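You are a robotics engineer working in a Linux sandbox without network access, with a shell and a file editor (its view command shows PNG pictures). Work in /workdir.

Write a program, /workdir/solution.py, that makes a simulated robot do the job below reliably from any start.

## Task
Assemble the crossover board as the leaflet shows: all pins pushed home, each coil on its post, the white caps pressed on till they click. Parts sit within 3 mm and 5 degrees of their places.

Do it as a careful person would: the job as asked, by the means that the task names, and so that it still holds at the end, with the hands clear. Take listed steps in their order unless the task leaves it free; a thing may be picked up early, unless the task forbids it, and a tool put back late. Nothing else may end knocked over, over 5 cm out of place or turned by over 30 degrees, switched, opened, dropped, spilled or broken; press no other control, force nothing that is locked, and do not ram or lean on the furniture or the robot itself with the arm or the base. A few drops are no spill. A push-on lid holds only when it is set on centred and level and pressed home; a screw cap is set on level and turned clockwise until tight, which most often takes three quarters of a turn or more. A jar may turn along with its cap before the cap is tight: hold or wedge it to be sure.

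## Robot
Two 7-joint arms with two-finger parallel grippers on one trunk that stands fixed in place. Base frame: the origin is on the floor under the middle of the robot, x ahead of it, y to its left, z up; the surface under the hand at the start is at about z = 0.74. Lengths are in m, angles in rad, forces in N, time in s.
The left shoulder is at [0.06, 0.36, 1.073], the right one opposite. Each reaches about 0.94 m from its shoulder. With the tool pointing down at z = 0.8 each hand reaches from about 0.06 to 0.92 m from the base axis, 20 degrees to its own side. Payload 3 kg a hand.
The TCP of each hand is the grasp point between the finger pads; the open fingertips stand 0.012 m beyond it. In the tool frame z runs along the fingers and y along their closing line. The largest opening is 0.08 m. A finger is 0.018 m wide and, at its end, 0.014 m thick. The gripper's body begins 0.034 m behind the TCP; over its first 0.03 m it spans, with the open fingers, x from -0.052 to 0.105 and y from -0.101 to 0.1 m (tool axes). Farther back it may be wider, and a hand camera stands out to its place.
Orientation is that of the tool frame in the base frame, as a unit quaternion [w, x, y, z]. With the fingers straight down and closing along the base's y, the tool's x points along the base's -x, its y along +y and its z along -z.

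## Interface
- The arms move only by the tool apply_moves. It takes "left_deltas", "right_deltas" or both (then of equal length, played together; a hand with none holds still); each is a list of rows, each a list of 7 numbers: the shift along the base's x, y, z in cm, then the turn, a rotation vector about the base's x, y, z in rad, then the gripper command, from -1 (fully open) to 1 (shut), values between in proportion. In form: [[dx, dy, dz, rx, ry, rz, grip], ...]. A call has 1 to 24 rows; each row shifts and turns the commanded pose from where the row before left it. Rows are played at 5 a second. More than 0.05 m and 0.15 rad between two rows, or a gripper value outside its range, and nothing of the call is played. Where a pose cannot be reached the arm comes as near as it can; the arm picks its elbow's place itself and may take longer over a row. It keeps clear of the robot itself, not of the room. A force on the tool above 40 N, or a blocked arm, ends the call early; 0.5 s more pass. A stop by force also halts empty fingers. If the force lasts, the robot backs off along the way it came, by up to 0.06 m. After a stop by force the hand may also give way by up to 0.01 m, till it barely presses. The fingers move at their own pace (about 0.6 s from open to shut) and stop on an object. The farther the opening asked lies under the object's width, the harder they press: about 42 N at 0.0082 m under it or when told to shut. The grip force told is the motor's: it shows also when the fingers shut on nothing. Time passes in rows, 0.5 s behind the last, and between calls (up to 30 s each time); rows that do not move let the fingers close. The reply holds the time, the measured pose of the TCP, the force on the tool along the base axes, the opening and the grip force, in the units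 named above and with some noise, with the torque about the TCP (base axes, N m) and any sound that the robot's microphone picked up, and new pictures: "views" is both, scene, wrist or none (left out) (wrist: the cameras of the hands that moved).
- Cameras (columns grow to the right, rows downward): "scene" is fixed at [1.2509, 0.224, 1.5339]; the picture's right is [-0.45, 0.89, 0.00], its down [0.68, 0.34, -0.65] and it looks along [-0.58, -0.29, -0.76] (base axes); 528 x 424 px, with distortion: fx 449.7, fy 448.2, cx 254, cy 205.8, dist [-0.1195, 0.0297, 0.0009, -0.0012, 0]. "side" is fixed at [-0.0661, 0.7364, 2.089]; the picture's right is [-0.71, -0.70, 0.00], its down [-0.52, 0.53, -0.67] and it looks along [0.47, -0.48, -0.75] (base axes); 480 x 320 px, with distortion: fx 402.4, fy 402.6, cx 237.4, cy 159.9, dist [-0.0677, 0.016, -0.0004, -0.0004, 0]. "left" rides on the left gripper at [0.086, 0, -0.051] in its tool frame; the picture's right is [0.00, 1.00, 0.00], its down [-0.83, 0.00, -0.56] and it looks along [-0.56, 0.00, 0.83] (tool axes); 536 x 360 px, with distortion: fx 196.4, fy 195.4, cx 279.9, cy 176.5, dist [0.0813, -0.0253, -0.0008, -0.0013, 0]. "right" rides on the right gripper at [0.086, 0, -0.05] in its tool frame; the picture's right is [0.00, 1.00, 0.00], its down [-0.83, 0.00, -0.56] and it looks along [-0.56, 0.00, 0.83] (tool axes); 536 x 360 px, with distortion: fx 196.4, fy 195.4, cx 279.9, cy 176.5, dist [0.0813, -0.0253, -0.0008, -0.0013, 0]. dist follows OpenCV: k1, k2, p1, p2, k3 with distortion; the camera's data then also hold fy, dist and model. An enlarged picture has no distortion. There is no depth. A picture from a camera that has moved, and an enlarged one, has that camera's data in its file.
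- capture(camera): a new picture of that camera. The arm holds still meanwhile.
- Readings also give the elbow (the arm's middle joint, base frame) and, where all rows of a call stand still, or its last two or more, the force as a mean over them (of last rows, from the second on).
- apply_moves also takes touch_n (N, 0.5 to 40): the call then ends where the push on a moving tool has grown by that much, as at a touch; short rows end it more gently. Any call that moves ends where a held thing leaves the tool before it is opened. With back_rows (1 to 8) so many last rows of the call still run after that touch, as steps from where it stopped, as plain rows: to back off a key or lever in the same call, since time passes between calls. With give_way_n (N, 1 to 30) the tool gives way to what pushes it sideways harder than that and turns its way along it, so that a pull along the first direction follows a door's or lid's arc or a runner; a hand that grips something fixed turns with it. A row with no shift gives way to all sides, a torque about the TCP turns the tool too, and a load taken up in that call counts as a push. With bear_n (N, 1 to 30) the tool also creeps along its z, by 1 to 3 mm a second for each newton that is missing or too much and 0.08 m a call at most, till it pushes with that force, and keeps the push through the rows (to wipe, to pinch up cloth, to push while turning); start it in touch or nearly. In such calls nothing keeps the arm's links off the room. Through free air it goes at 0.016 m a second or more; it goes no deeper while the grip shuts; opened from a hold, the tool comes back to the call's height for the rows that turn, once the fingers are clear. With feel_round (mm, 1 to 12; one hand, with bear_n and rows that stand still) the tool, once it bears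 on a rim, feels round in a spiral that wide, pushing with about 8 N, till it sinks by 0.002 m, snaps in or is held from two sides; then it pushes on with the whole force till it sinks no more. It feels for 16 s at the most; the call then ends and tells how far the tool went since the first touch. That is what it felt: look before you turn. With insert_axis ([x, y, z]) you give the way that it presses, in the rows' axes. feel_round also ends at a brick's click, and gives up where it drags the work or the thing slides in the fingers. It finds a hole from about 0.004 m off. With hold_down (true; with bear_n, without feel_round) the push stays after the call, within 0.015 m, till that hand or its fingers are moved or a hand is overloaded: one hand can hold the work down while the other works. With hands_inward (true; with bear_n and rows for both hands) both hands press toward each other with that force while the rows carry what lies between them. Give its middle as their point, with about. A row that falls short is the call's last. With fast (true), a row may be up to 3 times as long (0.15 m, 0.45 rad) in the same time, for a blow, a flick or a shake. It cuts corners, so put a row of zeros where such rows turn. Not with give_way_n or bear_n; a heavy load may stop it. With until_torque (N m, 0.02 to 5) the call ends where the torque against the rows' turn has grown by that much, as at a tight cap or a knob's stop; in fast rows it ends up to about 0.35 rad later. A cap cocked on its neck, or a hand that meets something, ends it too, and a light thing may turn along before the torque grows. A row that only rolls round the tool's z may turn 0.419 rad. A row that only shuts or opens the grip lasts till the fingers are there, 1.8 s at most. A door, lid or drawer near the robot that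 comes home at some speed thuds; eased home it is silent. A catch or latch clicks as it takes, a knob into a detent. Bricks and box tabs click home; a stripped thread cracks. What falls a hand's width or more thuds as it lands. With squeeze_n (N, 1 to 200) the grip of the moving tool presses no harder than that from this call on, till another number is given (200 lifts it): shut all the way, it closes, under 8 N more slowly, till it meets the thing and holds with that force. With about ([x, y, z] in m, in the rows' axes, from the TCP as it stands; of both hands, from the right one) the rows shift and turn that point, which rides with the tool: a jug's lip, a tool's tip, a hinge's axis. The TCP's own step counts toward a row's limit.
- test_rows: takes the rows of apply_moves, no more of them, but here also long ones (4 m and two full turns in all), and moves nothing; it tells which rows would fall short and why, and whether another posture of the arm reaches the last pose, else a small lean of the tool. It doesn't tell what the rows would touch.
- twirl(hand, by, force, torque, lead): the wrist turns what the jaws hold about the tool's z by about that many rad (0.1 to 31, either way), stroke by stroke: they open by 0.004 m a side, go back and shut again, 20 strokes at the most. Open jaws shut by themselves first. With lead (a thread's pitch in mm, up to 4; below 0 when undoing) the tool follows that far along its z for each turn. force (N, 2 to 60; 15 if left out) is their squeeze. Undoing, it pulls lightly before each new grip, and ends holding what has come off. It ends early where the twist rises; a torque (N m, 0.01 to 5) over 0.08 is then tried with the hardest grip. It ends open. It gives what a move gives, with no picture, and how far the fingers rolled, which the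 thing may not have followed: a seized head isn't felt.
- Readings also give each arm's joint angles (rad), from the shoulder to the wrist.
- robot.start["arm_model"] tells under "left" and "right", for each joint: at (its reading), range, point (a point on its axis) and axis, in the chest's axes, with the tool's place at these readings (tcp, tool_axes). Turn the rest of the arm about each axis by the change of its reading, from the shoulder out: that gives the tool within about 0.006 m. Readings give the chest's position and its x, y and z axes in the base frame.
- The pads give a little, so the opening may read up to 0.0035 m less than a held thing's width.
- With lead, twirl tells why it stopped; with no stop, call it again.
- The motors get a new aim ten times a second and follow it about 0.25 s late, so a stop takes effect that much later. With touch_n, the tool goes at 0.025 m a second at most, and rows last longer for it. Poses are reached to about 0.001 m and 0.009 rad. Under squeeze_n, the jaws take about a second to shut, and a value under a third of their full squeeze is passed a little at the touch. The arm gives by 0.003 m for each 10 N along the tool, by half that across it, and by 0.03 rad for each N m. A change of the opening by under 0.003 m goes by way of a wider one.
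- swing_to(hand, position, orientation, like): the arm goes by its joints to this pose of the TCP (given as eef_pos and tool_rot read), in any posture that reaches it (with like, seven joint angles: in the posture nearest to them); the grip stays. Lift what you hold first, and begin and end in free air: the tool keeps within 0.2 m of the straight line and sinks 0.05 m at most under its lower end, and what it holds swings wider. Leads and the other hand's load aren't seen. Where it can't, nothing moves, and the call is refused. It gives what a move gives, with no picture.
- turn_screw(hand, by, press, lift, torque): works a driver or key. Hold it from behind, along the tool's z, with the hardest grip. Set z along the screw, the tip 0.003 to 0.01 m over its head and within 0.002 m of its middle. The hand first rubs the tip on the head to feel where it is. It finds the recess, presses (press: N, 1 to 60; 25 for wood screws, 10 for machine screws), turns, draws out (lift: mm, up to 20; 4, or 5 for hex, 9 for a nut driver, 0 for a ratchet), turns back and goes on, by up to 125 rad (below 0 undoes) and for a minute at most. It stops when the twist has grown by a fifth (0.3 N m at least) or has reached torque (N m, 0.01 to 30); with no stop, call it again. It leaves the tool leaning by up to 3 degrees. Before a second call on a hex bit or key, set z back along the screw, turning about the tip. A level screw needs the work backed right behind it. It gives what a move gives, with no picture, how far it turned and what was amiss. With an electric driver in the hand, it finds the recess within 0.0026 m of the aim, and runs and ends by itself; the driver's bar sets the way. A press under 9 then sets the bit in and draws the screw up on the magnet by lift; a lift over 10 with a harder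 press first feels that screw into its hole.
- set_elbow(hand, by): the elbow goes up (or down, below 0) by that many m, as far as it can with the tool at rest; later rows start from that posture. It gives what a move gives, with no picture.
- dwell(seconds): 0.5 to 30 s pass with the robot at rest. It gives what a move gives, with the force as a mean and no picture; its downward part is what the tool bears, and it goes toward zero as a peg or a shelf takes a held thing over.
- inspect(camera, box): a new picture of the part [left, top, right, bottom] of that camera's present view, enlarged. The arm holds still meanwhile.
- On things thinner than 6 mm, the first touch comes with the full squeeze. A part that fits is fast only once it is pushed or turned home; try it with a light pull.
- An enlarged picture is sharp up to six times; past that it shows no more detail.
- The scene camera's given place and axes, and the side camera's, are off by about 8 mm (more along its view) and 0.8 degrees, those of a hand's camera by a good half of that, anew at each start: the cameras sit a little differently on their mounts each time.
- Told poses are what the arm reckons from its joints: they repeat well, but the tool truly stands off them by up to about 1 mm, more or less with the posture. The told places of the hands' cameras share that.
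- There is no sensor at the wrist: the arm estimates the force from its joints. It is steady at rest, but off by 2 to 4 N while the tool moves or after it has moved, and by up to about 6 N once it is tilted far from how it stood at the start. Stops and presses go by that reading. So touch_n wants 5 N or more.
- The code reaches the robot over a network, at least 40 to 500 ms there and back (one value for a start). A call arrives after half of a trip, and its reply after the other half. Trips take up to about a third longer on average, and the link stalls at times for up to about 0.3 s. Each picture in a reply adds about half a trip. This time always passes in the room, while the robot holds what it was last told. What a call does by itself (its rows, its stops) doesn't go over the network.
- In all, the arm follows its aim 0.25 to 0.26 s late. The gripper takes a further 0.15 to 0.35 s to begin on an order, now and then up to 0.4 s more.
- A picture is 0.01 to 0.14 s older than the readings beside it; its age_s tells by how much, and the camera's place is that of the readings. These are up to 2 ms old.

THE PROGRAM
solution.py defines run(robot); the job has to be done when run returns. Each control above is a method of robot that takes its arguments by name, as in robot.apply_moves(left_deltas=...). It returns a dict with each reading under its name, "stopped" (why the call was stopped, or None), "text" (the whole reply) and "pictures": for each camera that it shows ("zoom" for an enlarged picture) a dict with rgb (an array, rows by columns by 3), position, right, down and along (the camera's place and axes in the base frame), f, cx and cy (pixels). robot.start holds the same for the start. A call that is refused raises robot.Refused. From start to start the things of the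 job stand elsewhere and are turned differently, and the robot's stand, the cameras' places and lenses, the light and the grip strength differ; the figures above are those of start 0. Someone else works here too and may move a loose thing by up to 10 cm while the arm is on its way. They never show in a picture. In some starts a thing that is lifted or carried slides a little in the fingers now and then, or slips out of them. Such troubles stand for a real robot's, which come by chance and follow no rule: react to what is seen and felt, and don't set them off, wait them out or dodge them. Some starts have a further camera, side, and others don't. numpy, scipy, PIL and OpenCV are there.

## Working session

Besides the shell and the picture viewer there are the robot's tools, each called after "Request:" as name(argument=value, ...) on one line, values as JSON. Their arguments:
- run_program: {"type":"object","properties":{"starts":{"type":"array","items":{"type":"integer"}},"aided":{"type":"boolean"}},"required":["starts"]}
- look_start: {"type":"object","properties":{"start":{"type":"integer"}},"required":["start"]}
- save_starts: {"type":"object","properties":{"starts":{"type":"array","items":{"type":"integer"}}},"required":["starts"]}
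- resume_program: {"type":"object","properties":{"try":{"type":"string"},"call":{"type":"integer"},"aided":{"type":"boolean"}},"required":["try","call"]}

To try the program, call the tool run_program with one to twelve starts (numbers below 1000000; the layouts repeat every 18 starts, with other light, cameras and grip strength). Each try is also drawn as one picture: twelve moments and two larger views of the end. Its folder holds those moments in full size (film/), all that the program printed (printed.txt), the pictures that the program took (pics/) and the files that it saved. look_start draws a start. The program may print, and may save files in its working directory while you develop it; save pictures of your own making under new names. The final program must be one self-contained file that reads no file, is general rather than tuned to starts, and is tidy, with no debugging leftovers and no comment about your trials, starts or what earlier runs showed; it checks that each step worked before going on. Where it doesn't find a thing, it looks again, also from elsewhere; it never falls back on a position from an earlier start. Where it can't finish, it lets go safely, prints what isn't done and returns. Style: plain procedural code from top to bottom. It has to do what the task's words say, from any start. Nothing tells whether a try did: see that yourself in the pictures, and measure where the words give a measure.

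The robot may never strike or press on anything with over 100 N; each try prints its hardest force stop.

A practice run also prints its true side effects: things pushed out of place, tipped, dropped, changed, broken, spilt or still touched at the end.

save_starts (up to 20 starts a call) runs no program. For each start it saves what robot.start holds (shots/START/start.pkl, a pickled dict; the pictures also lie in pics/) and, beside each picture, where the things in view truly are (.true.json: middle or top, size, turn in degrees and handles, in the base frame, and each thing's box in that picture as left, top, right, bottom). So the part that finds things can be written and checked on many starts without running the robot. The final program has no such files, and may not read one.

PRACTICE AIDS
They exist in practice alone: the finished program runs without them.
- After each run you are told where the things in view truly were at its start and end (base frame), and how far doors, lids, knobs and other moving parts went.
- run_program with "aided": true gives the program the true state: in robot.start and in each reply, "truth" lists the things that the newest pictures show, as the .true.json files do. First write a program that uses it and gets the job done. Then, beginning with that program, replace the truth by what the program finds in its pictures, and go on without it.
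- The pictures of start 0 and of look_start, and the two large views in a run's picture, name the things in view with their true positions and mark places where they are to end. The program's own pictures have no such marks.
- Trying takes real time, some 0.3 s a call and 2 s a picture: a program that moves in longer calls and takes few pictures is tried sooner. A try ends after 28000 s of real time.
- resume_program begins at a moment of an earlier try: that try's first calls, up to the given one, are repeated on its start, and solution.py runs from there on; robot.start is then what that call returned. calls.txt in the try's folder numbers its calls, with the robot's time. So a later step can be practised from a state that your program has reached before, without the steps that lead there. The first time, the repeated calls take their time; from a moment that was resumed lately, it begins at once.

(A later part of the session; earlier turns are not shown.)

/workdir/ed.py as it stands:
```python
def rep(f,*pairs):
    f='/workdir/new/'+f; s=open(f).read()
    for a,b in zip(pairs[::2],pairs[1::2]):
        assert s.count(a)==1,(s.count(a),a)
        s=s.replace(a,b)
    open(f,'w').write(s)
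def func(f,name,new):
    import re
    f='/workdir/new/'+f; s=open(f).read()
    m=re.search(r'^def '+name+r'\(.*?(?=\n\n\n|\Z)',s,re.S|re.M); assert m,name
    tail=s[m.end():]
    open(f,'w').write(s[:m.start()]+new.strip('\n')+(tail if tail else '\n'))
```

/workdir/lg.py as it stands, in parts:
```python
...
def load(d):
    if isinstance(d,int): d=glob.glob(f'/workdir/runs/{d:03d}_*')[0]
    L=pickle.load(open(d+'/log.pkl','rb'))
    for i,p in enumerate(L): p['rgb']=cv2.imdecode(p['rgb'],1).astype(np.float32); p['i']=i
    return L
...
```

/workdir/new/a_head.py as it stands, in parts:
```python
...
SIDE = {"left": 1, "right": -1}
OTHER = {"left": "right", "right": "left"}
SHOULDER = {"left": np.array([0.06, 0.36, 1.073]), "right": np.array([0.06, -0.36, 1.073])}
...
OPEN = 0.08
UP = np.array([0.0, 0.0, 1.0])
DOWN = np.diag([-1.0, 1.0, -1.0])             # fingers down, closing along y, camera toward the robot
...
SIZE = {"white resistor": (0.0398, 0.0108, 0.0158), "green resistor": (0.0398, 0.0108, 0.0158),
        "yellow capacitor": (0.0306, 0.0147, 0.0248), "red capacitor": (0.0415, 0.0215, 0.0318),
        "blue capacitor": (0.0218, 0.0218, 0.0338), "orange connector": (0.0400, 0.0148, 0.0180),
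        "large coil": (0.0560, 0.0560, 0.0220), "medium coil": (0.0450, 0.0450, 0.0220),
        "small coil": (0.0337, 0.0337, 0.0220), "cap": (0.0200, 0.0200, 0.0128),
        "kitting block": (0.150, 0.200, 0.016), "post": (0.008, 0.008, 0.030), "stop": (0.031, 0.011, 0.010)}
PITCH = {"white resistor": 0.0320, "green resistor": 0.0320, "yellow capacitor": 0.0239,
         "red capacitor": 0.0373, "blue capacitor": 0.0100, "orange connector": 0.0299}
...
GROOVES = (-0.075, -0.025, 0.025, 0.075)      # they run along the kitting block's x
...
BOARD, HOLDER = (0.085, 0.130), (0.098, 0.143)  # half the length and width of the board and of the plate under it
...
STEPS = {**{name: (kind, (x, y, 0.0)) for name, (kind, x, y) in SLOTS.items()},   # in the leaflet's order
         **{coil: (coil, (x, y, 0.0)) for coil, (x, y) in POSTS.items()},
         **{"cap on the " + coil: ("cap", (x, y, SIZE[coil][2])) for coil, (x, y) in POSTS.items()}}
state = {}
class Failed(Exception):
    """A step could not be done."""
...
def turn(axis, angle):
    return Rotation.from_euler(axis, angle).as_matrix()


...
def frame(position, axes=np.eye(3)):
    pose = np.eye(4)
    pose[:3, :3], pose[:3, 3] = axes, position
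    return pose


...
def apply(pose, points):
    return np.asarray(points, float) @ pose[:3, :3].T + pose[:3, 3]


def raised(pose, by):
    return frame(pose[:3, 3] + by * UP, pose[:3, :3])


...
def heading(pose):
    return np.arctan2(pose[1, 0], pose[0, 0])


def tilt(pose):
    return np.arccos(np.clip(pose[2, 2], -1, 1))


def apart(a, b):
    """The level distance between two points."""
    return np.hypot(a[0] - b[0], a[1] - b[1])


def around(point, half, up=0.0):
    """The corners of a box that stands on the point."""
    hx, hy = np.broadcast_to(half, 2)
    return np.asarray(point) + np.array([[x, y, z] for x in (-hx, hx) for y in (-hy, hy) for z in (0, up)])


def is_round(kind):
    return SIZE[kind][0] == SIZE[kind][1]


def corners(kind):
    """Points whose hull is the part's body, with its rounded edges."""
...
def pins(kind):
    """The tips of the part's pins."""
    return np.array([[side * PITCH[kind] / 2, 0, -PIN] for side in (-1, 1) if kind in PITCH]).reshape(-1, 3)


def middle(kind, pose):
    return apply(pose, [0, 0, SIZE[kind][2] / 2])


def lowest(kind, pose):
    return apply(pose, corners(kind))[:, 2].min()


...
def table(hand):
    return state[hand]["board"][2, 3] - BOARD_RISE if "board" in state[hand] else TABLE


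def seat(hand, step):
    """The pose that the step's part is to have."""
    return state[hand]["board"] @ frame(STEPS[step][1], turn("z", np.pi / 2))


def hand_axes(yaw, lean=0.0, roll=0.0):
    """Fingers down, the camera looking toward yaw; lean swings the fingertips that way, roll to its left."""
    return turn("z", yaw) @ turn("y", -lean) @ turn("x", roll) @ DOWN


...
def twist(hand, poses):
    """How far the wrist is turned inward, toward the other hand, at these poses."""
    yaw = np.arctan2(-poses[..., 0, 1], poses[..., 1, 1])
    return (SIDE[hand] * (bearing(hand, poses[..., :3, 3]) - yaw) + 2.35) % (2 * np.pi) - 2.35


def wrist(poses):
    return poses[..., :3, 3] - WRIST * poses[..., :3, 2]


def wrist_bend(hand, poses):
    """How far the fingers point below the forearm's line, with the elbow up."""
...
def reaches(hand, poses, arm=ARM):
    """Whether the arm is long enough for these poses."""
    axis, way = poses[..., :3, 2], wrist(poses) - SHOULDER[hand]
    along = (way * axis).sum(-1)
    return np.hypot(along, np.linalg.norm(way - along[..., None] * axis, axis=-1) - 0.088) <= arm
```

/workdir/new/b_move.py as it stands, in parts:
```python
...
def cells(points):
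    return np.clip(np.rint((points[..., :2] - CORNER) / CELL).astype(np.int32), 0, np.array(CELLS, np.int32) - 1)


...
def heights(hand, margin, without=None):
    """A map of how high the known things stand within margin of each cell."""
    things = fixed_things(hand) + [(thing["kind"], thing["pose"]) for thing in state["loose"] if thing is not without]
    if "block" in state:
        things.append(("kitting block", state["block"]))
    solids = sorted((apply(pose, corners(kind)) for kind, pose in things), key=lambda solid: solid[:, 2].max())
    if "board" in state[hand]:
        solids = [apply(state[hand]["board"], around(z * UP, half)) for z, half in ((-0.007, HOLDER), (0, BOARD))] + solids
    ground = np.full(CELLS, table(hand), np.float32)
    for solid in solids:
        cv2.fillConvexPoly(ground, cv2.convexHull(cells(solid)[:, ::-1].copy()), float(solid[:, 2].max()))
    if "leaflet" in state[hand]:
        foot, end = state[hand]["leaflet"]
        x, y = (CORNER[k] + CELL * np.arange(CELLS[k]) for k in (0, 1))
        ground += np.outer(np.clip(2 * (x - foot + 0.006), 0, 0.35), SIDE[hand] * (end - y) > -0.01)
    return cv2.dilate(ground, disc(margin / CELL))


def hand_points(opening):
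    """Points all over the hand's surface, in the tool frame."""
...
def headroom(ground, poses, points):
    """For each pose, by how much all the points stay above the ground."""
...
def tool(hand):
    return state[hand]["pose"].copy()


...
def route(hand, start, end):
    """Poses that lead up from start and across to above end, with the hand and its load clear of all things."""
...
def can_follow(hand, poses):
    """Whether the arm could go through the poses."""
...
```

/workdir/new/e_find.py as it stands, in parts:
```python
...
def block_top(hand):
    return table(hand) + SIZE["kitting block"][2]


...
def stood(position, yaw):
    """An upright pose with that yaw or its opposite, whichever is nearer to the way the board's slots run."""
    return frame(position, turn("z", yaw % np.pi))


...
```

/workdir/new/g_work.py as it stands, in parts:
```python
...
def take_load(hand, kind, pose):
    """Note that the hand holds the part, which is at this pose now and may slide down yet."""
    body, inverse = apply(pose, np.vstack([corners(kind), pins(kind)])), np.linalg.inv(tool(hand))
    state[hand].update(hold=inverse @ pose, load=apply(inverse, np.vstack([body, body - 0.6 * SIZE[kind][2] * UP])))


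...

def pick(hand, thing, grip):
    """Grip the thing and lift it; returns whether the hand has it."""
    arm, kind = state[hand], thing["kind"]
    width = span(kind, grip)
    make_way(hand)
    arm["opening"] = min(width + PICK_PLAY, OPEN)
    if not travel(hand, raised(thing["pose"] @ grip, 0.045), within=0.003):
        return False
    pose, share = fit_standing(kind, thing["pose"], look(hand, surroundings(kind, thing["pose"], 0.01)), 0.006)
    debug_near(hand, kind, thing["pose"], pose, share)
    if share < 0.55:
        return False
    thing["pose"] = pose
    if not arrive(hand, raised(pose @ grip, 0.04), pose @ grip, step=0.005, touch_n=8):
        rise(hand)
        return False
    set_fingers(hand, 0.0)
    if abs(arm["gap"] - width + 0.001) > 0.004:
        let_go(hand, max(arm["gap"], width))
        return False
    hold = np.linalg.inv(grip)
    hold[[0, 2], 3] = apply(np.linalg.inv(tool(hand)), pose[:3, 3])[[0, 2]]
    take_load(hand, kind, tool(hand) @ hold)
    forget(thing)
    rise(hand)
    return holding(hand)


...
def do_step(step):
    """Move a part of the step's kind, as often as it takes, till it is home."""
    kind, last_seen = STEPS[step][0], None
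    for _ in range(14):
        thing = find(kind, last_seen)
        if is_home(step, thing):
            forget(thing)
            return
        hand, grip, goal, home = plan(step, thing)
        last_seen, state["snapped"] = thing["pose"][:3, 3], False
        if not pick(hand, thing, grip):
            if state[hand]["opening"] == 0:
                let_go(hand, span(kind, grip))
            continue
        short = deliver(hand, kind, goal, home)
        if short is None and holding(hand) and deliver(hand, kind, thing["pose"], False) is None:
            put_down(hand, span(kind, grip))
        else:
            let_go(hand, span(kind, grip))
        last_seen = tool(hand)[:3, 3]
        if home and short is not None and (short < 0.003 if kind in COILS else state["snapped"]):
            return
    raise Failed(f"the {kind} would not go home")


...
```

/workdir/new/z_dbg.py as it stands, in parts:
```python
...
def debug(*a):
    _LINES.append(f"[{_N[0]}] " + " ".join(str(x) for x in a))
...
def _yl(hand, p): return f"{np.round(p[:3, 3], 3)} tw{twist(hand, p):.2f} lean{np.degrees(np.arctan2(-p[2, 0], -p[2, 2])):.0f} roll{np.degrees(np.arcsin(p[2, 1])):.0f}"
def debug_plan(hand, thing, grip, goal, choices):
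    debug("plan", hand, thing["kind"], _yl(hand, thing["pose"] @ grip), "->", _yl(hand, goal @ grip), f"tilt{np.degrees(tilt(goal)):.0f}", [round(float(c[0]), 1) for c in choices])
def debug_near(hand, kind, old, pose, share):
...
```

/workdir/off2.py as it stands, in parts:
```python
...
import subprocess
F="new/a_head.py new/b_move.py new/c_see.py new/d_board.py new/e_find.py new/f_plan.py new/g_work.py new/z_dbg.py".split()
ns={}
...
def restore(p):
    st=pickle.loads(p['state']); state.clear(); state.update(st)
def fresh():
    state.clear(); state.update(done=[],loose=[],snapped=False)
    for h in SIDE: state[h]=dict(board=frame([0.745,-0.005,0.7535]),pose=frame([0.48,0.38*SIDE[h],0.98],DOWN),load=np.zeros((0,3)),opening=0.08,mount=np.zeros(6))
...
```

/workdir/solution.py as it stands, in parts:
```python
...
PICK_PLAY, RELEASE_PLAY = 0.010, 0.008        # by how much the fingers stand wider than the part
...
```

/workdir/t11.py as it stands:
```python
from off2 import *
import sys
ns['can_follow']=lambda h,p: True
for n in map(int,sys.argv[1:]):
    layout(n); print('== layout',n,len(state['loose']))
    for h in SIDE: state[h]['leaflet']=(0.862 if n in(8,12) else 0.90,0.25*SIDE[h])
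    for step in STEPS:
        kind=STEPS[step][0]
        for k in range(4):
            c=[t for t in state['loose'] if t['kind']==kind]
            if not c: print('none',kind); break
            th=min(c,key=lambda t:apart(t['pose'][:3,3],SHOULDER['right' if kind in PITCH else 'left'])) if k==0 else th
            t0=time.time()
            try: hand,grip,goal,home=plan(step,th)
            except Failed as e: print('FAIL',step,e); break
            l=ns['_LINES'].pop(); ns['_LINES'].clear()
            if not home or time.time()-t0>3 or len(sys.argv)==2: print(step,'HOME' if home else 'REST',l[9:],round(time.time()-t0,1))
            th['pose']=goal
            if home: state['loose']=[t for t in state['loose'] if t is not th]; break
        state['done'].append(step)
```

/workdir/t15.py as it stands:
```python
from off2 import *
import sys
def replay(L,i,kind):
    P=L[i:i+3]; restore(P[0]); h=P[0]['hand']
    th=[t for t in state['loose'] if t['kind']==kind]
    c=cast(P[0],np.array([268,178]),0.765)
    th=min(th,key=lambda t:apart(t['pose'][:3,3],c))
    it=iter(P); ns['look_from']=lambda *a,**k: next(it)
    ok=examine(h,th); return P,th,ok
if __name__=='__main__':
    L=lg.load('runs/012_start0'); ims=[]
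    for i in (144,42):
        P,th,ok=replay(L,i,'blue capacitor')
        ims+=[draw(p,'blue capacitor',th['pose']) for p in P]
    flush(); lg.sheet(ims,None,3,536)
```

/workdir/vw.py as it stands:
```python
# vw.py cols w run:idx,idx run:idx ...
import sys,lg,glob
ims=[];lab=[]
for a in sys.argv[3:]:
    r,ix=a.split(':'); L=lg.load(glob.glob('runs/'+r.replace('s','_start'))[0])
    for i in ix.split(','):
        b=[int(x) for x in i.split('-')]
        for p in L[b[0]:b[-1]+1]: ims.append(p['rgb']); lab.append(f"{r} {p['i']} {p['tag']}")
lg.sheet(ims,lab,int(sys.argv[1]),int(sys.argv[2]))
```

```bash
cd /workdir && f(){ awk -v a=$2 -v b=$3 '{n=$2; if($1!=".") {n=$1; gsub(/[\[\]]/,"",n)}; if(n+0>=a && n+0<=b) print}' runs/016_start$1/trace.txt | sed 's/  */ /g; s/w=[0-9]* //' | cut -c1-260; }; f 217 252 260; echo; f 217 582 590; echo; f 215 493 500; echo; f 217 455 472
```

```text
 . 252 t=404.9 r n=1 [0.6426, -0.2706, 0.8367] F=[-0.1, -0.1, 1.4] gap=0.0393 elb=-0.35 q6=-0.52 
 . 253 t=405.9 r n=2 [0.6398, -0.2708, 0.8374] F=[-1.0, -0.6, 1.2] gap=0.0393 elb=-0.34 q6=-0.56 right hand out of reach, approached as far as the arm can: row 1 (row 1: joint 6 at its end (1 is at the shoulder); short by 0.005 m and 0.07 rad)
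 . 254 picture 41 deliver
[254] hold p41 [-0. 0.6 0.6] 0.0deg q0.96 gap0.0393 err=[-0.8 1. 0.4] true yaw -83.0 tilt 15
 . 255 t=408.1 r n=14 {'touch_n': 8} [0.6398, -0.2713, 0.8325] F=[-0.2, -1.1, 3.3] gap=0.0393 elb=-0.31 q6=-0.57 right hand out of reach, approached as far as the arm can: row 4 (row 4: joint 6 at its end (1 is at the shoulder); short by 0.004 m and 0.0 rad)
[255] touch 55.4 False
 . 256 t=409.1 r n=1 [0.6397, -0.2709, 0.8361] F=[-0.9, -1.1, 2.9] gap=0.0393 elb=-0.31 q6=-0.56 
 . 257 t=410.3 r n=3 [0.6397, -0.271, 0.836] F=[-1.2, -0.8, 2.7] gap=0.0393 elb=-0.31 q6=-0.56 right hand out of reach, approached as far as the arm can: row 2 (row 2: joint 6 at its end (1 is at the shoulder); short by 0.005 m and 0.07 rad)
 . 258 picture 42 deliver
[258] hold p42 [0. 0.3 0.2] 0.0deg q0.96 gap0.0393 err=[-0.9 1.2 0.2] true yaw -83.0 tilt 15
 . 259 t=412.5 r n=13 {'touch_n': 8} [0.6398, -0.2709, 0.8326] F=[-1.1, -1.9, 3.5] gap=0.0393 elb=-0.31 q6=-0.57 right hand out of reach, approached as far as the arm can: row 4 (row 4: joint 6 at its end (1 is at the shoulder); short by 0.005 m and 0.0 rad)
[259] touch 55.6 False
 . 260 t=413.5 r n=1 [0.6397, -0.271, 0.8362] F=[-1.1, -1.3, 2.2] gap=0.0393 elb=-0.31 q6=-0.56 

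 . 582 t=914.1 r n=1 [0.6454, -0.2497, 0.8304] F=[1.3, -1.6, -0.8] gap=0.0394 elb=-0.31 q6=1.71 
 . 583 t=915.3 r n=2 [0.6503, -0.2702, 0.8309] F=[-2.5, -2.2, 0.6] gap=0.0394 elb=-0.32 q6=1.92 
 . 584 picture 89 deliver
[584] hold p89 [0. 1.3 0. ] 0.0deg q1.00 gap0.0394 err=[ 0.1 0.9 -1.6] true yaw 98.0 tilt 12
 . 585 t=919.0 r n=12 {'touch_n': 8} [0.6508, -0.2715, 0.7838] F=[-1.4, -1.1, -0.1] gap=0.0394 elb=-0.32 q6=1.87 
 . 586 t=920.8 r n=10 {'touch_n': 6} [0.6508, -0.2713, 0.7782] F=[-0.2, -2.8, 0.8] gap=0.0394 elb=-0.32 q6=1.87 stopped in row 4 (right hand): the force on the tool changed by as much as was asked; the commanded pose now lies on the row's line, as far along as
[586] touch 3.9 False
 . 587 t=922.8 r n=4 [0.6508, -0.2713, 0.7782] F=[-0.1, -2.1, 0.1] gap=0.0485 elb=-0.32 q6=1.87 
 . 588 t=924.2 r n=3 [0.6507, -0.2716, 0.8132] F=[1.1, -4.1, -1.2] gap=0.0485 elb=-0.32 q6=1.90 
 . 589 t=926.0 r n=3 [0.6632, -0.2699, 0.8608] F=[0.9, -2.4, -0.2] gap=0.0046 elb=-0.32 q6=1.64 
 . 590 t=927.2 r n=2 [0.6747, -0.2684, 0.9088] F=[0.1, -1.0, 1.7] gap=0.0046 elb=-0.33 q6=1.41 

 . 493 t=709.4 r n=2 [0.6433, -0.2936, 0.8316] F=[0.0, 1.2, -0.8] gap=0.0393 elb=-0.47 q6=-0.51 
 . 494 t=710.6 ELBOW r [0.6436, -0.2934, 0.8321] [0.299, -0.4509, 1.2759] None
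 . 495 picture 71 deliver
[495] hold p71 [ 0. -0.1 -0.2] 0.0deg q0.91 gap0.0393 err=[0.2 0.9 0.8] true yaw 113.0 tilt 11
 . 496 t=713.6 r n=12 {'touch_n': 8} [0.644, -0.2932, 0.7975] F=[0.6, 1.0, -2.3] gap=0.0 elb=-0.45 q6=-0.56 stopped in row 10 (right hand): the held thing left the tool; the commanded pose is now the measured one
[496] touch 22.5 False
 . 497 t=714.9 r n=3 [0.6434, -0.2933, 0.8333] F=[-0.1, 0.8, -3.1] gap=0.0 elb=-0.45 q6=-0.52 
 . 498 t=716.2 r n=3 [0.6441, -0.293, 0.8338] F=[-0.2, 0.5, -1.7] gap=0.0 elb=-0.45 q6=-0.51 
 . 499 t=718.1 r n=4 [0.6441, -0.2929, 0.8339] F=[-0.1, 0.5, -1.8] gap=0.0485 elb=-0.45 q6=-0.51 
 . 500 t=719.0 r n=1 [0.6439, -0.2929, 0.8337] F=[-0.6, 0.2, -1.3] gap=0.0485 elb=-0.45 q6=-0.52 

 . 455 t=717.2 r n=3 [0.7129, -0.1034, 0.8213] F=[-1.0, -2.7, 1.5] gap=0.0503 elb=-0.28 q6=1.47 
 . 456 picture 71 pick
[456] near p71 [-0.7 -0.6 0. ] 0.2deg q0.71 err=[-1.7 0.4 1. ] true yaw -91.0 tilt 90
 . 457 t=720.8 r n=11 {'touch_n': 8} [0.7114, -0.1032, 0.7766] F=[0.2, -0.7, 3.2] gap=0.0503 elb=-0.28 q6=1.42 
 . 458 t=722.8 r n=4 [0.7115, -0.1031, 0.7768] F=[-0.1, -0.5, 2.6] gap=0.0389 elb=-0.28 q6=1.42 
 . 459 t=724.6 r n=5 [0.7113, -0.1037, 0.8324] F=[0.7, -0.6, 0.0] gap=0.0389 elb=-0.29 q6=1.46 
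 . 460 t=725.8 r n=2 [0.7091, -0.1165, 0.8344] F=[-0.2, -0.8, -0.7] gap=0.0389 elb=-0.30 q6=1.22 
 . 461 t=727.2 ELBOW r [0.7091, -0.117, 0.8353] [0.3439, -0.2739, 1.2091] None
 . 462 t=728.3 r n=1 [0.7074, -0.1302, 0.8344] F=[0.6, 0.8, 2.4] gap=0.0389 elb=-0.28 q6=1.01 
 . 463 t=729.5 r n=2 [0.7017, -0.1577, 0.8347] F=[1.2, 1.0, 2.8] gap=0.0389 elb=-0.29 q6=0.64 
 . 464 t=730.7 r n=2 [0.6963, -0.1845, 0.8353] F=[-0.3, 0.8, 3.4] gap=0.0389 elb=-0.30 q6=0.26 
 . 465 t=731.9 r n=1 [0.6946, -0.1979, 0.8355] F=[-0.1, -0.4, 3.1] gap=0.0389 elb=-0.30 q6=0.08 
 . 466 t=733.0 r n=1 [0.692, -0.2113, 0.8346] F=[0.2, -2.2, 2.7] gap=0.0389 elb=-0.29 q6=-0.10 
 . 467 t=734.0 r n=1 [0.6891, -0.2244, 0.835] F=[0.2, -0.8, 0.2] gap=0.0389 elb=-0.28 q6=-0.30 
 . 468 t=735.1 r n=1 [0.6864, -0.2381, 0.8351] F=[-0.7, -0.4, 3.4] gap=0.0389 elb=-0.27 q6=-0.48 
 . 469 t=736.2 r n=1 [0.6859, -0.2452, 0.836] F=[-1.0, 0.5, 2.4] gap=0.0389 elb=-0.28 q6=-0.57 right hand out of reach, approached as far as the arm can: row 1 (row 1: joint 6 at its end (1 is at the shoulder); short by 0.006 m and 0.052 rad)
 . 470 t=737.2 r n=2 [0.6859, -0.2457, 0.8358] F=[-1.4, 0.8, 2.2] gap=0.0389 elb=-0.28 q6=-0.57 right hand out of reach, approached as far as the arm can: row 1 (row 1: joint 6 at its end (1 is at the shoulder); short by 0.014 m and 0.105 rad)
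 . 471 picture 72 deliver
[471] hold p72 [ -0. -0.6 -19.9] 0.0deg q0.72 gap0.0389 err=[ -0.9 0.6 -21.4] true yaw -83.0 tilt 21
 . 472 t=738.7 r n=13 {'touch_n': 8} [0.6859, -0.2457, 0.8361] F=[-0.7, -0.1, 2.8] gap=0.0389 elb=-0.29 q6=-0.57 right hand out of reach, approached as far as the arm can: row 1 (row 1: joint 6 at its end (1 is at the shoulder); short by 0.004 m and 0.035 rad)
[472] touch 41.3 False
```

```bash
cd /workdir && python3 vw.py 4 400 016s217:40,41,71,72,88,89,90,91 016s215:70,71,72,73
```

```text
(no output)
```

View /workdir/pics/m.png

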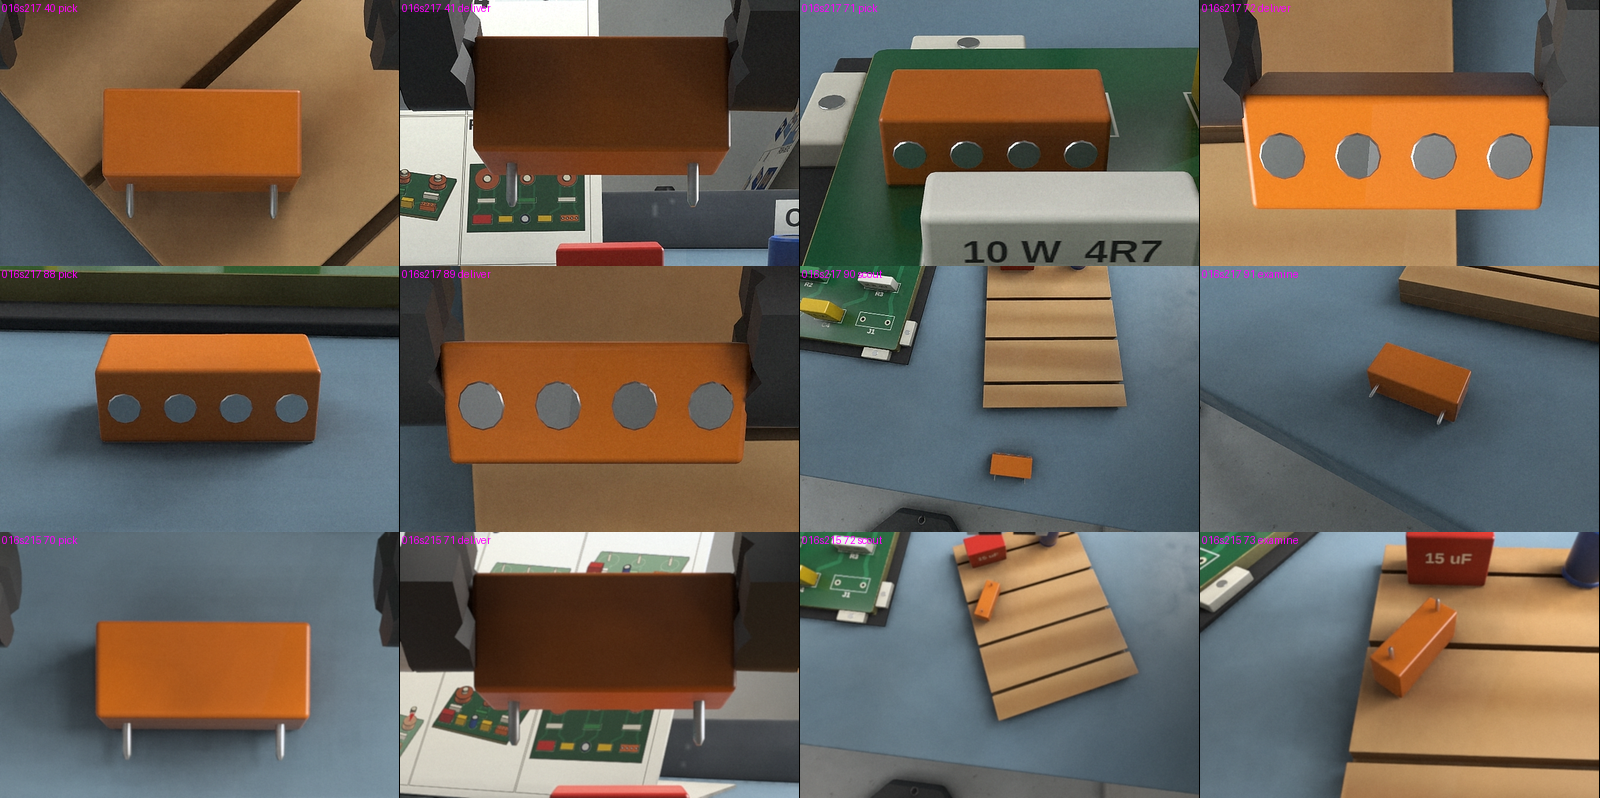

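```bash
cd /workdir && cp -r new new_bak_017 && cat > new/f_plan.py <<'E'


# ---------------------------------------------------------------- choosing a grip and a goal

LEANS, RISES = np.radians(np.arange(-54, 46, 3)), (0.0, 0.003, 0.006, 0.010, 0.015, 0.021)
ALL_ROUND = np.radians(np.arange(0, 360, 15))
PAD = np.array([[x, 0.0, z] for x in np.arange(-8, 9, 2) for z in np.arange(-5, 12, 2)]) / 1000
PLAY, TIGHT_PLAY, RELEASE_PLAY = 0.010, 0.004, 0.008  # by how much the fingers stand wider than the part
HANDY = np.array([0.59, -0.03])               # in front of the board, where both hands reach with ease


def level_angle(pose):
    """The angle about the part's own z at which its side points neither up nor down."""
    return np.arctan2(-pose[2, 0], pose[2, 1])


def grips(kind, pose, axis):
    """The tool poses that close the fingers along that axis of the part, with a cost for each."""
    face, centre = np.array(SIZE[kind]) / 2, middle(kind, pose)
    closings = np.outer([1, -1], np.eye(3)[axis])
    if is_round(kind):
        face[:2] = 0.7 * face[0] if axis == 2 else 0.003
        closings = closings if axis == 2 else turn("z", level_angle(pose) + ALL_ROUND[:, None])[..., 0]
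    sideways = [0.0] if is_round(kind) and tilt(pose) < 0.1 else np.arange(-5, 6) * 0.003
    lean, along, up = (values.ravel() for values in np.meshgrid(LEANS, sideways, RISES))
    tips = lowest(kind, pose) - centre[2] + 0.0025 + 0.012 * np.cos(lean) + 0.009 * np.abs(np.sin(lean))
    local = np.tile(np.eye(4), (len(lean), 1, 1))
    local[:, :3, :3], local[:, 0, 3], local[:, 2, 3] = turn("y", -lean[:, None]) @ DOWN, along, tips + up
    poses, costs = [np.zeros((0, 4, 4))], [np.zeros(0)]
    for x, y, z in closings @ pose[:3, :3].T:
        if abs(z) < 0.75:
            poses.append(frame(centre, turn("z", np.arctan2(-x, y)) @ turn("x", np.arcsin(z))) @ local)
            costs.append(1.5 * np.abs(lean) + 40 * np.abs(along) + 80 * up + 5 * abs(z) + (axis == 2))
    poses, costs = np.concatenate(poses), np.concatenate(costs)
    inside = np.linalg.inv(frame(centre, pose[:3, :3])) @ poses
    face[axis] = face[axis] if is_round(kind) and axis < 2 else 1.0
    hold = (np.abs(PAD @ inside[:, :3, :3].transpose(0, 2, 1) + inside[:, None, :3, 3]) <= face).all(2).sum(1)
    poses, costs = poses[hold >= 7], (costs + 15 / np.maximum(hold, 1))[hold >= 7]
    deepest = ((apply(pose, solid(kind)) - poses[:, None, :3, 3]) * poses[:, None, :3, 2]).sum(2).min(1)
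    return poses[deepest > -0.031], costs[deepest > -0.031]


def span(kind, grip):
    """The part's width between the fingers; grip is the tool's pose in the part's frame."""
    return SIZE[kind][np.abs(grip[:3, 1]).argmax()]


def feasible(hand, poses):
    """Whether the arm can take these poses without standing far out to its side."""
    twists, outboard = twist(hand, poses), SIDE[hand] * (wrist(poses) - SHOULDER[hand])[..., 1]
    return reaches(hand, poses) & (twists > -1.8) & (twists < 3.3) & (outboard < 0.12) & (wrist_bend(hand, poses) > -0.45)


def alike(poses, pose):
    return np.abs(poses[:, :3, :3] - pose[:3, :3]).max((1, 2)) < 0.08


def spun(pose, angles):
    """The pose turned about the vertical through its origin by each of the angles."""
    return np.array([frame(pose[:3, 3], turn("z", angle) @ pose[:3, :3]) for angle in angles])


def resting(kind, axes, spot):
    """The pose with these axes that rests on the spot."""
    pose = frame(spot, axes) @ frame(-SIZE[kind][2] / 2 * UP)
    return raised(pose, spot[2] - apply(pose, solid(kind))[:, 2].min())


def seat_goals(hand, thing, step):
    """Each goal is a choice of poses for the part, and by how much it may still be tipped when let go."""
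    return [(spun(seat(hand, step), [0.0] if thing["kind"] in PITCH else ALL_ROUND), 0.0)]


def free_spots(hand, thing, spots, level):
    """The best few of the spots where the part has room on that level."""
    at = cells(spots)
    ground = heights(hand, max(SIZE[thing["kind"]]) / 2 + 0.008, thing)
    free = spots[(ground[at[:, 0], at[:, 1]] < level + 0.002) & (apart(spots.T, thing["pose"][:3, 3]) > 0.02)]
    return [np.r_[spot[:2], level] for spot in sorted(free, key=lambda spot: apart(spot, HANDY))[:14]]


def table_spots(hand, thing):
    spots = np.array([[x, y, 0.0] for x in np.arange(0.57, 0.80, 0.03) for y in np.arange(-0.43, 0.43, 0.05)])
    return free_spots(hand, thing, spots, table(hand))


def standing_goals(hand, thing, step):
    """Places where the part can stand: the block's grooves for one with pins, else the table."""
    if thing["kind"] not in PITCH:
        return [(spun(frame(spot), ALL_ROUND), 0.35) for spot in table_spots(hand, thing)]
    if "block" not in state:
        return []
    spots = apply(state["block"], [[x, y, 0.0] for x in (-0.04, 0.0, 0.04) for y in GROOVES])
    return [(spun(frame(spot, state["block"][:3, :3]), [0.0] if tilt(thing["pose"]) < 0.1 else [0.0, np.pi]), 0.2)
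            for spot in free_spots(hand, thing, spots, block_top(hand))]


def lying_goals(hand, thing, step):
    """Places where the part can lie so that a hand has room to take it nearly from its top, and so stand it up."""
    kind, pose, goals = thing["kind"], thing["pose"], []
    taker, level = "right" if kind in PITCH else hand, level_angle(pose) if is_round(kind) else 0.0
    ground, points = heights(taker, 0.008, thing), hand_points(SIZE[kind][0] + PLAY)
    for spot in table_spots(hand, thing) if tilt(pose) > 0.5 else []:
        takes = spun(frame(spot + 0.017 * UP, hand_axes(0.0, -0.85)), ALL_ROUND)
        good = feasible(taker, takes) & (headroom(ground, takes, points) > 0)
        poses = [resting(kind, turn("z", yaw) @ turn("y", np.pi / 2) @ turn("z", roll - level), spot)
                 for yaw in ALL_ROUND[good & np.roll(good, 1) & np.roll(good, -1)] for roll in (np.pi / 2, -np.pi / 2)]
        goals += [(np.array(poses), 0.5)] if poses else []
    return goals


def open_goals(hand, thing, step):
    """Places on the open table, for the part as it lies."""
    return [(np.array([resting(thing["kind"], turn("z", yaw) @ thing["pose"][:3, :3], spot) for yaw in ALL_ROUND]), 0.5)
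            for spot in table_spots(hand, thing)]


def picks_for(hand, thing, axis, play):
    """The grips along that axis which this hand has the reach and the room for, with their costs."""
    points = hand_points(SIZE[thing["kind"]][axis] + play)
    picks, costs = grips(thing["kind"], thing["pose"], axis)
    good = feasible(hand, picks)
    good[good] = headroom(heights(hand, (play - TIGHT_PLAY) / 3, thing), picks[good], points) > 0.15 * play
    picks, costs = picks[good], costs[good]
    repeats = sum(alike(picks, tried) for tried in state["tried"] if apart(tried[:3, 3], thing["pose"][:3, 3]) < 0.03)
    cramped = headroom(heights(hand, 0.7 * play, thing), picks, points) < 0
    return picks, costs + 0.2 * cramped + 0.4 * repeats ** 2 + 0.08 * (twist(hand, picks) - 0.6) ** 2


def choose(hand, thing, goals, axis, play):
    """The cheapest grip that takes the thing to the first goal it can, as a list of (cost, hand, grip, goal)."""
    kind, part = thing["kind"], thing["pose"]
    picks, costs = picks_for(hand, thing, axis, play)
    ground, points = heights(hand, 0.002, thing), hand_points(SIZE[kind][axis] + RELEASE_PLAY)
    holds, tests = np.linalg.inv(picks) @ part, 0
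    for poses, slack in goals if len(picks) else []:
        tips = np.array([0.0] if slack == 0 or tilt(part) < 0.1 else [0.0, slack / 2, slack, -slack / 2, -slack])
        tipped = np.repeat(holds[:, None], len(tips), 1)
        tipped[..., :3, :3] = turn("y", tips[:, None]) @ tipped[..., :3, :3]
        downward = np.einsum("ptk,gk->ptg", tipped[..., 2, :3], -poses[:, 2, :3])
        which, tip, goal = np.nonzero(downward > np.cos(0.96 if slack else 0.5))
        ends = poses[goal] @ np.linalg.inv(tipped)[which, tip]
        lean = np.arccos(np.clip(-ends[:, 2, 2], -1, 1))
        total = costs[which] + 1.5 * lean + 2 * np.abs(tips[tip]) + 0.08 * (twist(hand, ends) - 0.6) ** 2
        order = np.flatnonzero(feasible(hand, ends))
        order = order[np.argsort(total[order])][:3000]
        order = order[headroom(ground, ends[order], points) > 0.0015]
        while len(order) and tests < 12:
            pick, end, hold = picks[which[order[0]]], ends[order[0]], holds[which[order[0]]]
            if can_follow(hand, route(hand, tool(hand), pick) + [pick] + route(hand, pick, end) + [end]):
                lift = lowest(kind, poses[0]) - lowest(kind, end @ hold)
                return [(total[order[0]], hand, np.linalg.inv(hold), raised(end @ hold, lift))]
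            order, tests = order[~(alike(picks[which[order]], pick) & alike(ends[order], end))], tests + 1
            if tests % 3 == 0:
                break
    return []


def plan(step, thing):
    """How to bring the thing home, or else nearer to that; returns hand, grip, play, goal and if the goal is home."""
    kind, nearer = thing["kind"], "right" if thing["pose"][1, 3] < 0 else "left"
    axes = [axis for axis in (1, 0, 2) if (axis != 0 or not is_round(kind)) and (axis != 2 or PITCH.get(kind, 1) > 0.02)]
    for aims, play in (seat_goals, PLAY), (standing_goals, PLAY), (lying_goals, PLAY), (open_goals, PLAY), (open_goals, TIGHT_PLAY):
        choices = []
        for hand in (nearer, OTHER[nearer]):
            for axis in axes:
                if all(cost > 2.0 for cost, *_ in choices):
                    choices += choose(hand, thing, aims(hand, thing, step), axis, play)
        if choices:
            _, hand, grip, goal = min(choices, key=lambda choice: choice[0])
            debug_plan(hand, thing, grip, goal, choices, aims, play)
            state["tried"].append(thing["pose"] @ grip)
            return hand, grip, play, goal, aims is seat_goals
    raise Failed(f"there is no way to grip the {kind} where it is")
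E
python3 - <<'E'
from ed import *
rep('a_head.py','''def middle(kind, pose):''','''def solid(kind):
    return np.vstack([corners(kind), pins(kind)])


def middle(kind, pose):''')
rep('b_move.py','''    solids = sorted((apply(pose, corners(kind)) for kind, pose in things), key=lambda solid: solid[:, 2].max())
''','''    solids = [apply(pose, corners(kind)) for kind, pose in things]
    solids += [apply(thing["pose"], [tip, tip * [1, 1, 0]]) for thing in state["loose"] for tip in pins(thing["kind"])]
''','''    if "board" in state[hand]:
        solids = [apply(state[hand]["board"], around(z * UP, half)) for z, half in ((-0.007, HOLDER), (0, BOARD))] + solids
''','''    if "board" in state[hand]:
        solids += [apply(state[hand]["board"], around(z * UP, half)) for z, half in ((-0.007, HOLDER), (0, BOARD))]
''','''    for solid in solids:
        cv2.fillConvexPoly(ground, cv2.convexHull(cells(solid)[:, ::-1].copy()), float(solid[:, 2].max()))
''','''    for points in sorted(solids, key=lambda points: points[:, 2].max()):
        cv2.fillConvexPoly(ground, cv2.convexHull(cells(points)[:, ::-1].copy()), float(points[:, 2].max()))
''')
rep('g_work.py','apply(pose, np.vstack([corners(kind), pins(kind)])), np.linalg.inv','apply(pose, solid(kind)), np.linalg.inv',
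'def pick(hand, thing, grip):','def pick(hand, thing, grip, play):','min(width + PICK_PLAY, OPEN)','width + play',
'hand, grip, goal, home = plan','hand, grip, play, goal, home = plan','pick(hand, thing, grip):\n            if','pick(hand, thing, grip, play):\n            if',
'kind, last_seen = STEPS[step][0], None\n    for _ in range(14):','kind, last_seen, state["tried"] = STEPS[step][0], None, []\n    for _ in range(24):')
rep('z_dbg.py','def debug_plan(hand, thing, grip, goal, choices):\n    debug("plan", hand,','def debug_plan(hand, thing, grip, goal, choices, aims, play):\n    debug("plan", aims.__name__[:4] + ("" if play > 0.005 else "TIGHT"), "xyz"[np.abs(grip[:3, 1]).argmax()], hand,')
E
grep -n "play" new/*.py | grep -v f_plan
```

```text
new/b_move.py:98:def play(hand, rows, **options):
new/b_move.py:128:    return play(hand, rows + [np.zeros(6)] * rest, **options)
new/b_move.py:133:    return play(hand, [np.r_[by, 0, 0, 0] / count] * count, **options)
new/b_move.py:148:    play(hand, [np.zeros(6)] * 4)
new/g_work.py:36:def pick(hand, thing, grip, play):
new/g_work.py:41:    arm["opening"] = width + play
new/g_work.py:81:        play(hand, [np.zeros(6)] * 3, bear_n=12, feel_round=4, insert_axis=[0, 0, -1])
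new/g_work.py:153:        hand, grip, play, goal, home = plan(step, thing)
new/g_work.py:155:        if not pick(hand, thing, grip, play):
new/z_dbg.py:49:def debug_plan(hand, thing, grip, goal, choices, aims, play):
new/z_dbg.py:50:    debug("plan", aims.__name__[:4] + ("" if play > 0.005 else "TIGHT"), "xyz"[np.abs(grip[:3, 1]).argmax()], hand, thing["kind"], _yl(hand, thing["pose"] @ grip), "->", _yl(hand, goal @ grip), f"tilt{np.degrees(tilt(goal)):.0f}", [round(float(c[0]), 1) for c in choices])
```

```bash
cd /workdir && sed -i 's/\bplay\b/leeway/g; s/TIGHT_PLAY/TIGHT/g; s/RELEASE_PLAY/RELEASE/g; s/\bPLAY\b/ROOMY/g' new/f_plan.py && sed -i 's/RELEASE_PLAY/RELEASE/g; s/grip, play/grip, leeway/g; s/width + play/width + leeway/' new/g_work.py && python3 - <<'E'
from ed import *
rep('f_plan.py','if abs(z) < 0.75:','if abs(z) < 0.4:',
'''    return reaches(hand, poses) & (twists > -1.8) & (twists < 3.3) & (outboard < 0.12) & (wrist_bend(hand, poses) > -0.45)
''','''    return (reaches(hand, poses) & (twists > -1.8) & (twists < 3.3) & (outboard < 0.12)
            & (wrist_bend(hand, poses) > -0.45) & (np.abs(poses[..., 2, 1]) < 0.4))
''')
s=open('off2.py').read().replace("state.update(done=[],loose=[],snapped=False)","state.update(done=[],loose=[],snapped=False,tried=[])").replace("state.clear(); state.update(st)","state.clear(); state.update(st); state['tried']=[]"); open('off2.py','w').write(s)
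s=open('t11.py').read().replace("hand,grip,goal,home=plan","hand,grip,lee,goal,home=plan"); open('t11.py','w').write(s)
E
cat > t19.py <<'E'
# plan chains from logged failing states
from off2 import *
from t15 import replay
import sys
ns['can_follow']=lambda h,p: True
def settle(th,goal):
    k=th['kind']; R=goal[:3,:3]; i=np.abs(R[2]).argmax(); v=R[:,i]*np.sign(R[2,i])
    if is_round(k) and i<2: z=R[:,2]; t=z*[1,1,0]; r=Rotation.align_vectors([t/np.linalg.norm(t)],[z])[0].as_matrix()
    else: r=Rotation.align_vectors([UP],[v])[0].as_matrix()
    p=frame(middle(k,goal),r@R)@frame(-SIZE[k][2]/2*UP); p=raised(p,lowest(k,goal)-lowest(k,p))
    if tilt(p)<0.1: p=stood(p[:3,3],heading(p))
    th['pose']=p
def chain(step,th,verbose=True):
    state['tried']=[]; out=[]
    for k in range(6):
        t0=time.time()
        try: hand,grip,lee,goal,home=plan(step,th)
        except Failed as e: out.append('FAIL'); break
        l=ns['_LINES'].pop(); ns['_LINES'].clear(); w=l.split(); out.append(w[2]+'-'+w[3]+w[4][0])
        if verbose: print('  ',l[9:],round(time.time()-t0,1))
        if home: break
        settle(th,goal)
    return out
if __name__=='__main__':
  for a in sys.argv[1:]:
    r,i=a.split(':'); L=lg.load(glob.glob('runs/'+r.replace('s','_start'))[0]); restore(L[int(i)]); step=list(STEPS)[len(state['done'])]
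    P,th,ok=replay(L,int(i),STEPS[step][0]); print(a,ns['_LINES'][-1][4:]); print(chain(step,th))
E
python3 t19.py 016s216:23 016s202:57 016s210:54 016s217:136 016s217:37 016s217:68 016s215:79 016s215:73
```

```text
016s216:23 examined p23 white resistor [ 0.7086 -0.1939  0.745 ] z [-1.  0. -0.] x [0. 1. 0.] q0.92 err=[1.1 0.1 0. ] true yaw -91.0 tilt 90
   lyin z right white resistor [ 0.709 -0.194  0.754] tw1.32 lean-0 roll-0 -> [ 0.6   -0.03   0.754] tw0.50 lean-0 roll0 tilt90 [1.7] 0.9
   stan x right white resistor [ 0.592 -0.026  0.756] tw2.06 lean-54 roll-0 -> [ 0.71  -0.269  0.773] tw-0.16 lean36 roll-0 tilt0 [4.2] 0.9
   seat y right white resistor [ 0.721 -0.27   0.77 ] tw1.41 lean-0 roll0 -> [ 0.739 -0.094  0.768] tw1.21 lean-0 roll0 tilt0 [0.3] 0.3
['lyin-zr', 'stan-xr', 'seat-yr']
016s202:57 examined p57 red capacitor [ 0.8286 -0.1729  0.7516] z [0.99 0.13 0.  ] x [-0.13  0.99  0.  ] q0.96 err=[-0.9  1.7  0.6] true yaw -82.0 tilt 90
   lyin z right red capacitor [ 0.829 -0.176  0.76 ] tw-1.68 lean-15 roll0 -> [ 0.601 -0.027  0.76 ] tw0.50 lean-15 roll0 tilt90 [2.8] 1.1
   stan x right red capacitor [ 0.6   -0.03   0.758] tw2.07 lean-54 roll-0 -> [ 0.679 -0.282  0.774] tw0.15 lean30 roll-0 tilt6 [2.8] 2.1
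   seat y right red capacitor [ 0.684 -0.28   0.771] tw1.72 lean-0 roll0 -> [0.691 0.094 0.769] tw0.94 lean-0 roll0 tilt0 [0.3] 0.4
['lyin-zr', 'stan-xr', 'seat-yr']
016s210:54 examined p54 red capacitor [ 0.7166 -0.0421  0.7739] z [-0.58 -0.21  0.79] x [-0.25  0.97  0.07] q0.96 err=[-0.4  0.6  0.1] true yaw -76.0 tilt 38
   stan x right red capacitor [ 0.717 -0.043  0.792] tw-0.20 lean36 roll4 -> [ 0.662 -0.234  0.787] tw-0.19 lean-2 roll0 tilt0 [3.9, 4.5] 0.8
   seat y right red capacitor [ 0.651 -0.234  0.771] tw1.37 lean-0 roll0 -> [0.69  0.094 0.768] tw0.95 lean-0 roll0 tilt0 [0.2] 0.4
['stan-xr', 'seat-yr']
016s217:136 examined p136 cap [0.7139 0.0165 0.7598] z [ 0. -0. -1.] x [0.99 0.15 0.  ] q0.84 err=[-0.1 -1.5  0.8] true yaw -91.0 tilt 180
   open y left cap [0.717 0.016 0.768] tw-0.37 lean-0 roll-0 -> [ 0.6   -0.033  0.754] tw1.05 lean0 roll-0 tilt180 [1.2] 3.5
   lyin y right cap [ 0.601 -0.036  0.756] tw1.18 lean15 roll0 -> [ 0.576 -0.033  0.761] tw-1.09 lean-46 roll0 tilt119 [4.5, 5.3] 4.6
   stan y left cap [ 0.563 -0.026  0.757] tw-0.13 lean27 roll0 -> [ 0.598 -0.034  0.758] tw1.46 lean-53 roll-0 tilt10 [4.2, 4.1] 1.8
   seat y right cap [ 0.601 -0.029  0.754] tw-0.29 lean-0 roll0 -> [ 0.791 -0.094  0.79 ] tw0.69 lean-0 roll0 tilt0 [0.7] 0.3
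['open-yl', 'lyin-yr', 'stan-yl', 'seat-yr']
016s217:37 examined p37 orange connector [ 0.7292 -0.248   0.7635] z [ 0.82 -0.58  0.  ] x [0.58 0.82 0.  ] q0.85 err=[-0.6  1.   0.5] true yaw -125.0 tilt 90
   lyin x right orange connector [ 0.729 -0.248  0.771] tw-0.78 lean-0 roll0 -> [ 0.6   -0.03   0.755] tw1.81 lean0 roll-0 tilt90 [0.5] 1.1
   stan x right orange connector [ 0.596 -0.026  0.757] tw1.80 lean-54 roll-0 -> [ 0.638 -0.272  0.774] tw-0.01 lean25 roll-0 tilt11 [3.3] 1.2
   seat y right orange connector [ 0.646 -0.271  0.771] tw1.56 lean-0 roll0 -> [ 0.69  -0.099  0.768] tw1.17 lean-0 roll0 tilt0 [0.3] 0.3
['lyin-xr', 'stan-xr', 'seat-yr']
016s217:68 examined p68 orange connector [ 0.7065 -0.103   0.761 ] z [ 1.   -0.01  0.  ] x [0.01 1.   0.  ] q0.93 err=[-1.   1.1  1. ] true yaw -91.0 tilt 90
   lyin x right orange connector [ 0.713 -0.103  0.768] tw-0.39 lean-0 roll0 -> [ 0.596 -0.026  0.755] tw1.80 lean-0 roll-0 tilt90 [1.0] 1.0
   stan x right orange connector [ 0.596 -0.026  0.757] tw1.80 lean-54 roll0 -> [ 0.638 -0.272  0.774] tw-0.01 lean25 roll0 tilt11 [3.3] 1.2
   seat y right orange connector [ 0.646 -0.271  0.771] tw1.56 lean-0 roll0 -> [ 0.69  -0.099  0.768] tw1.17 lean-0 roll0 tilt0 [0.3] 0.3
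['lyin-xr', 'stan-xr', 'seat-yr']
016s215:79 examined p79 orange connector [ 0.6046 -0.0281  0.7482] z [-0.96 -0.29 -0.  ] x [-0.29  0.96  0.  ] q0.96 err=[-0.   1.   1.2] true yaw 107.0 tilt 90
   stan x right orange connector [ 0.599 -0.03   0.758] tw-0.25 lean30 roll0 -> [ 0.656 -0.288  0.775] tw0.29 lean-49 roll0 tilt11 [3.2] 1.1
   seat y right orange connector [ 0.648 -0.291  0.771] tw1.87 lean-0 roll0 -> [ 0.691 -0.1    0.769] tw1.18 lean-0 roll0 tilt0 [0.4] 0.3
['stan-xr', 'seat-yr']
016s215:73 examined p73 orange connector [ 0.6841 -0.2624  0.7658] z [ 0.  0. -1.] x [-0.98  0.19  0.  ] q0.90 err=[0.1 1.6 1.3] true yaw 169.0 tilt 180
   lyin x right orange connector [ 0.682 -0.271  0.777] tw1.24 lean36 roll0 -> [ 0.607 -0.037  0.762] tw-1.32 lean-40 roll-0 tilt104 [4.1] 1.7
   stan x right orange connector [ 0.596 -0.026  0.758] tw1.80 lean-51 roll-0 -> [ 0.69  -0.273  0.775] tw0.28 lean28 roll0 tilt11 [3.3] 1.1
   seat y right orange connector [ 0.698 -0.27   0.771] tw1.84 lean-0 roll0 -> [ 0.691 -0.1    0.769] tw1.18 lean-0 roll0 tilt0 [0.4] 0.3
['lyin-xr', 'stan-xr', 'seat-yr']
```

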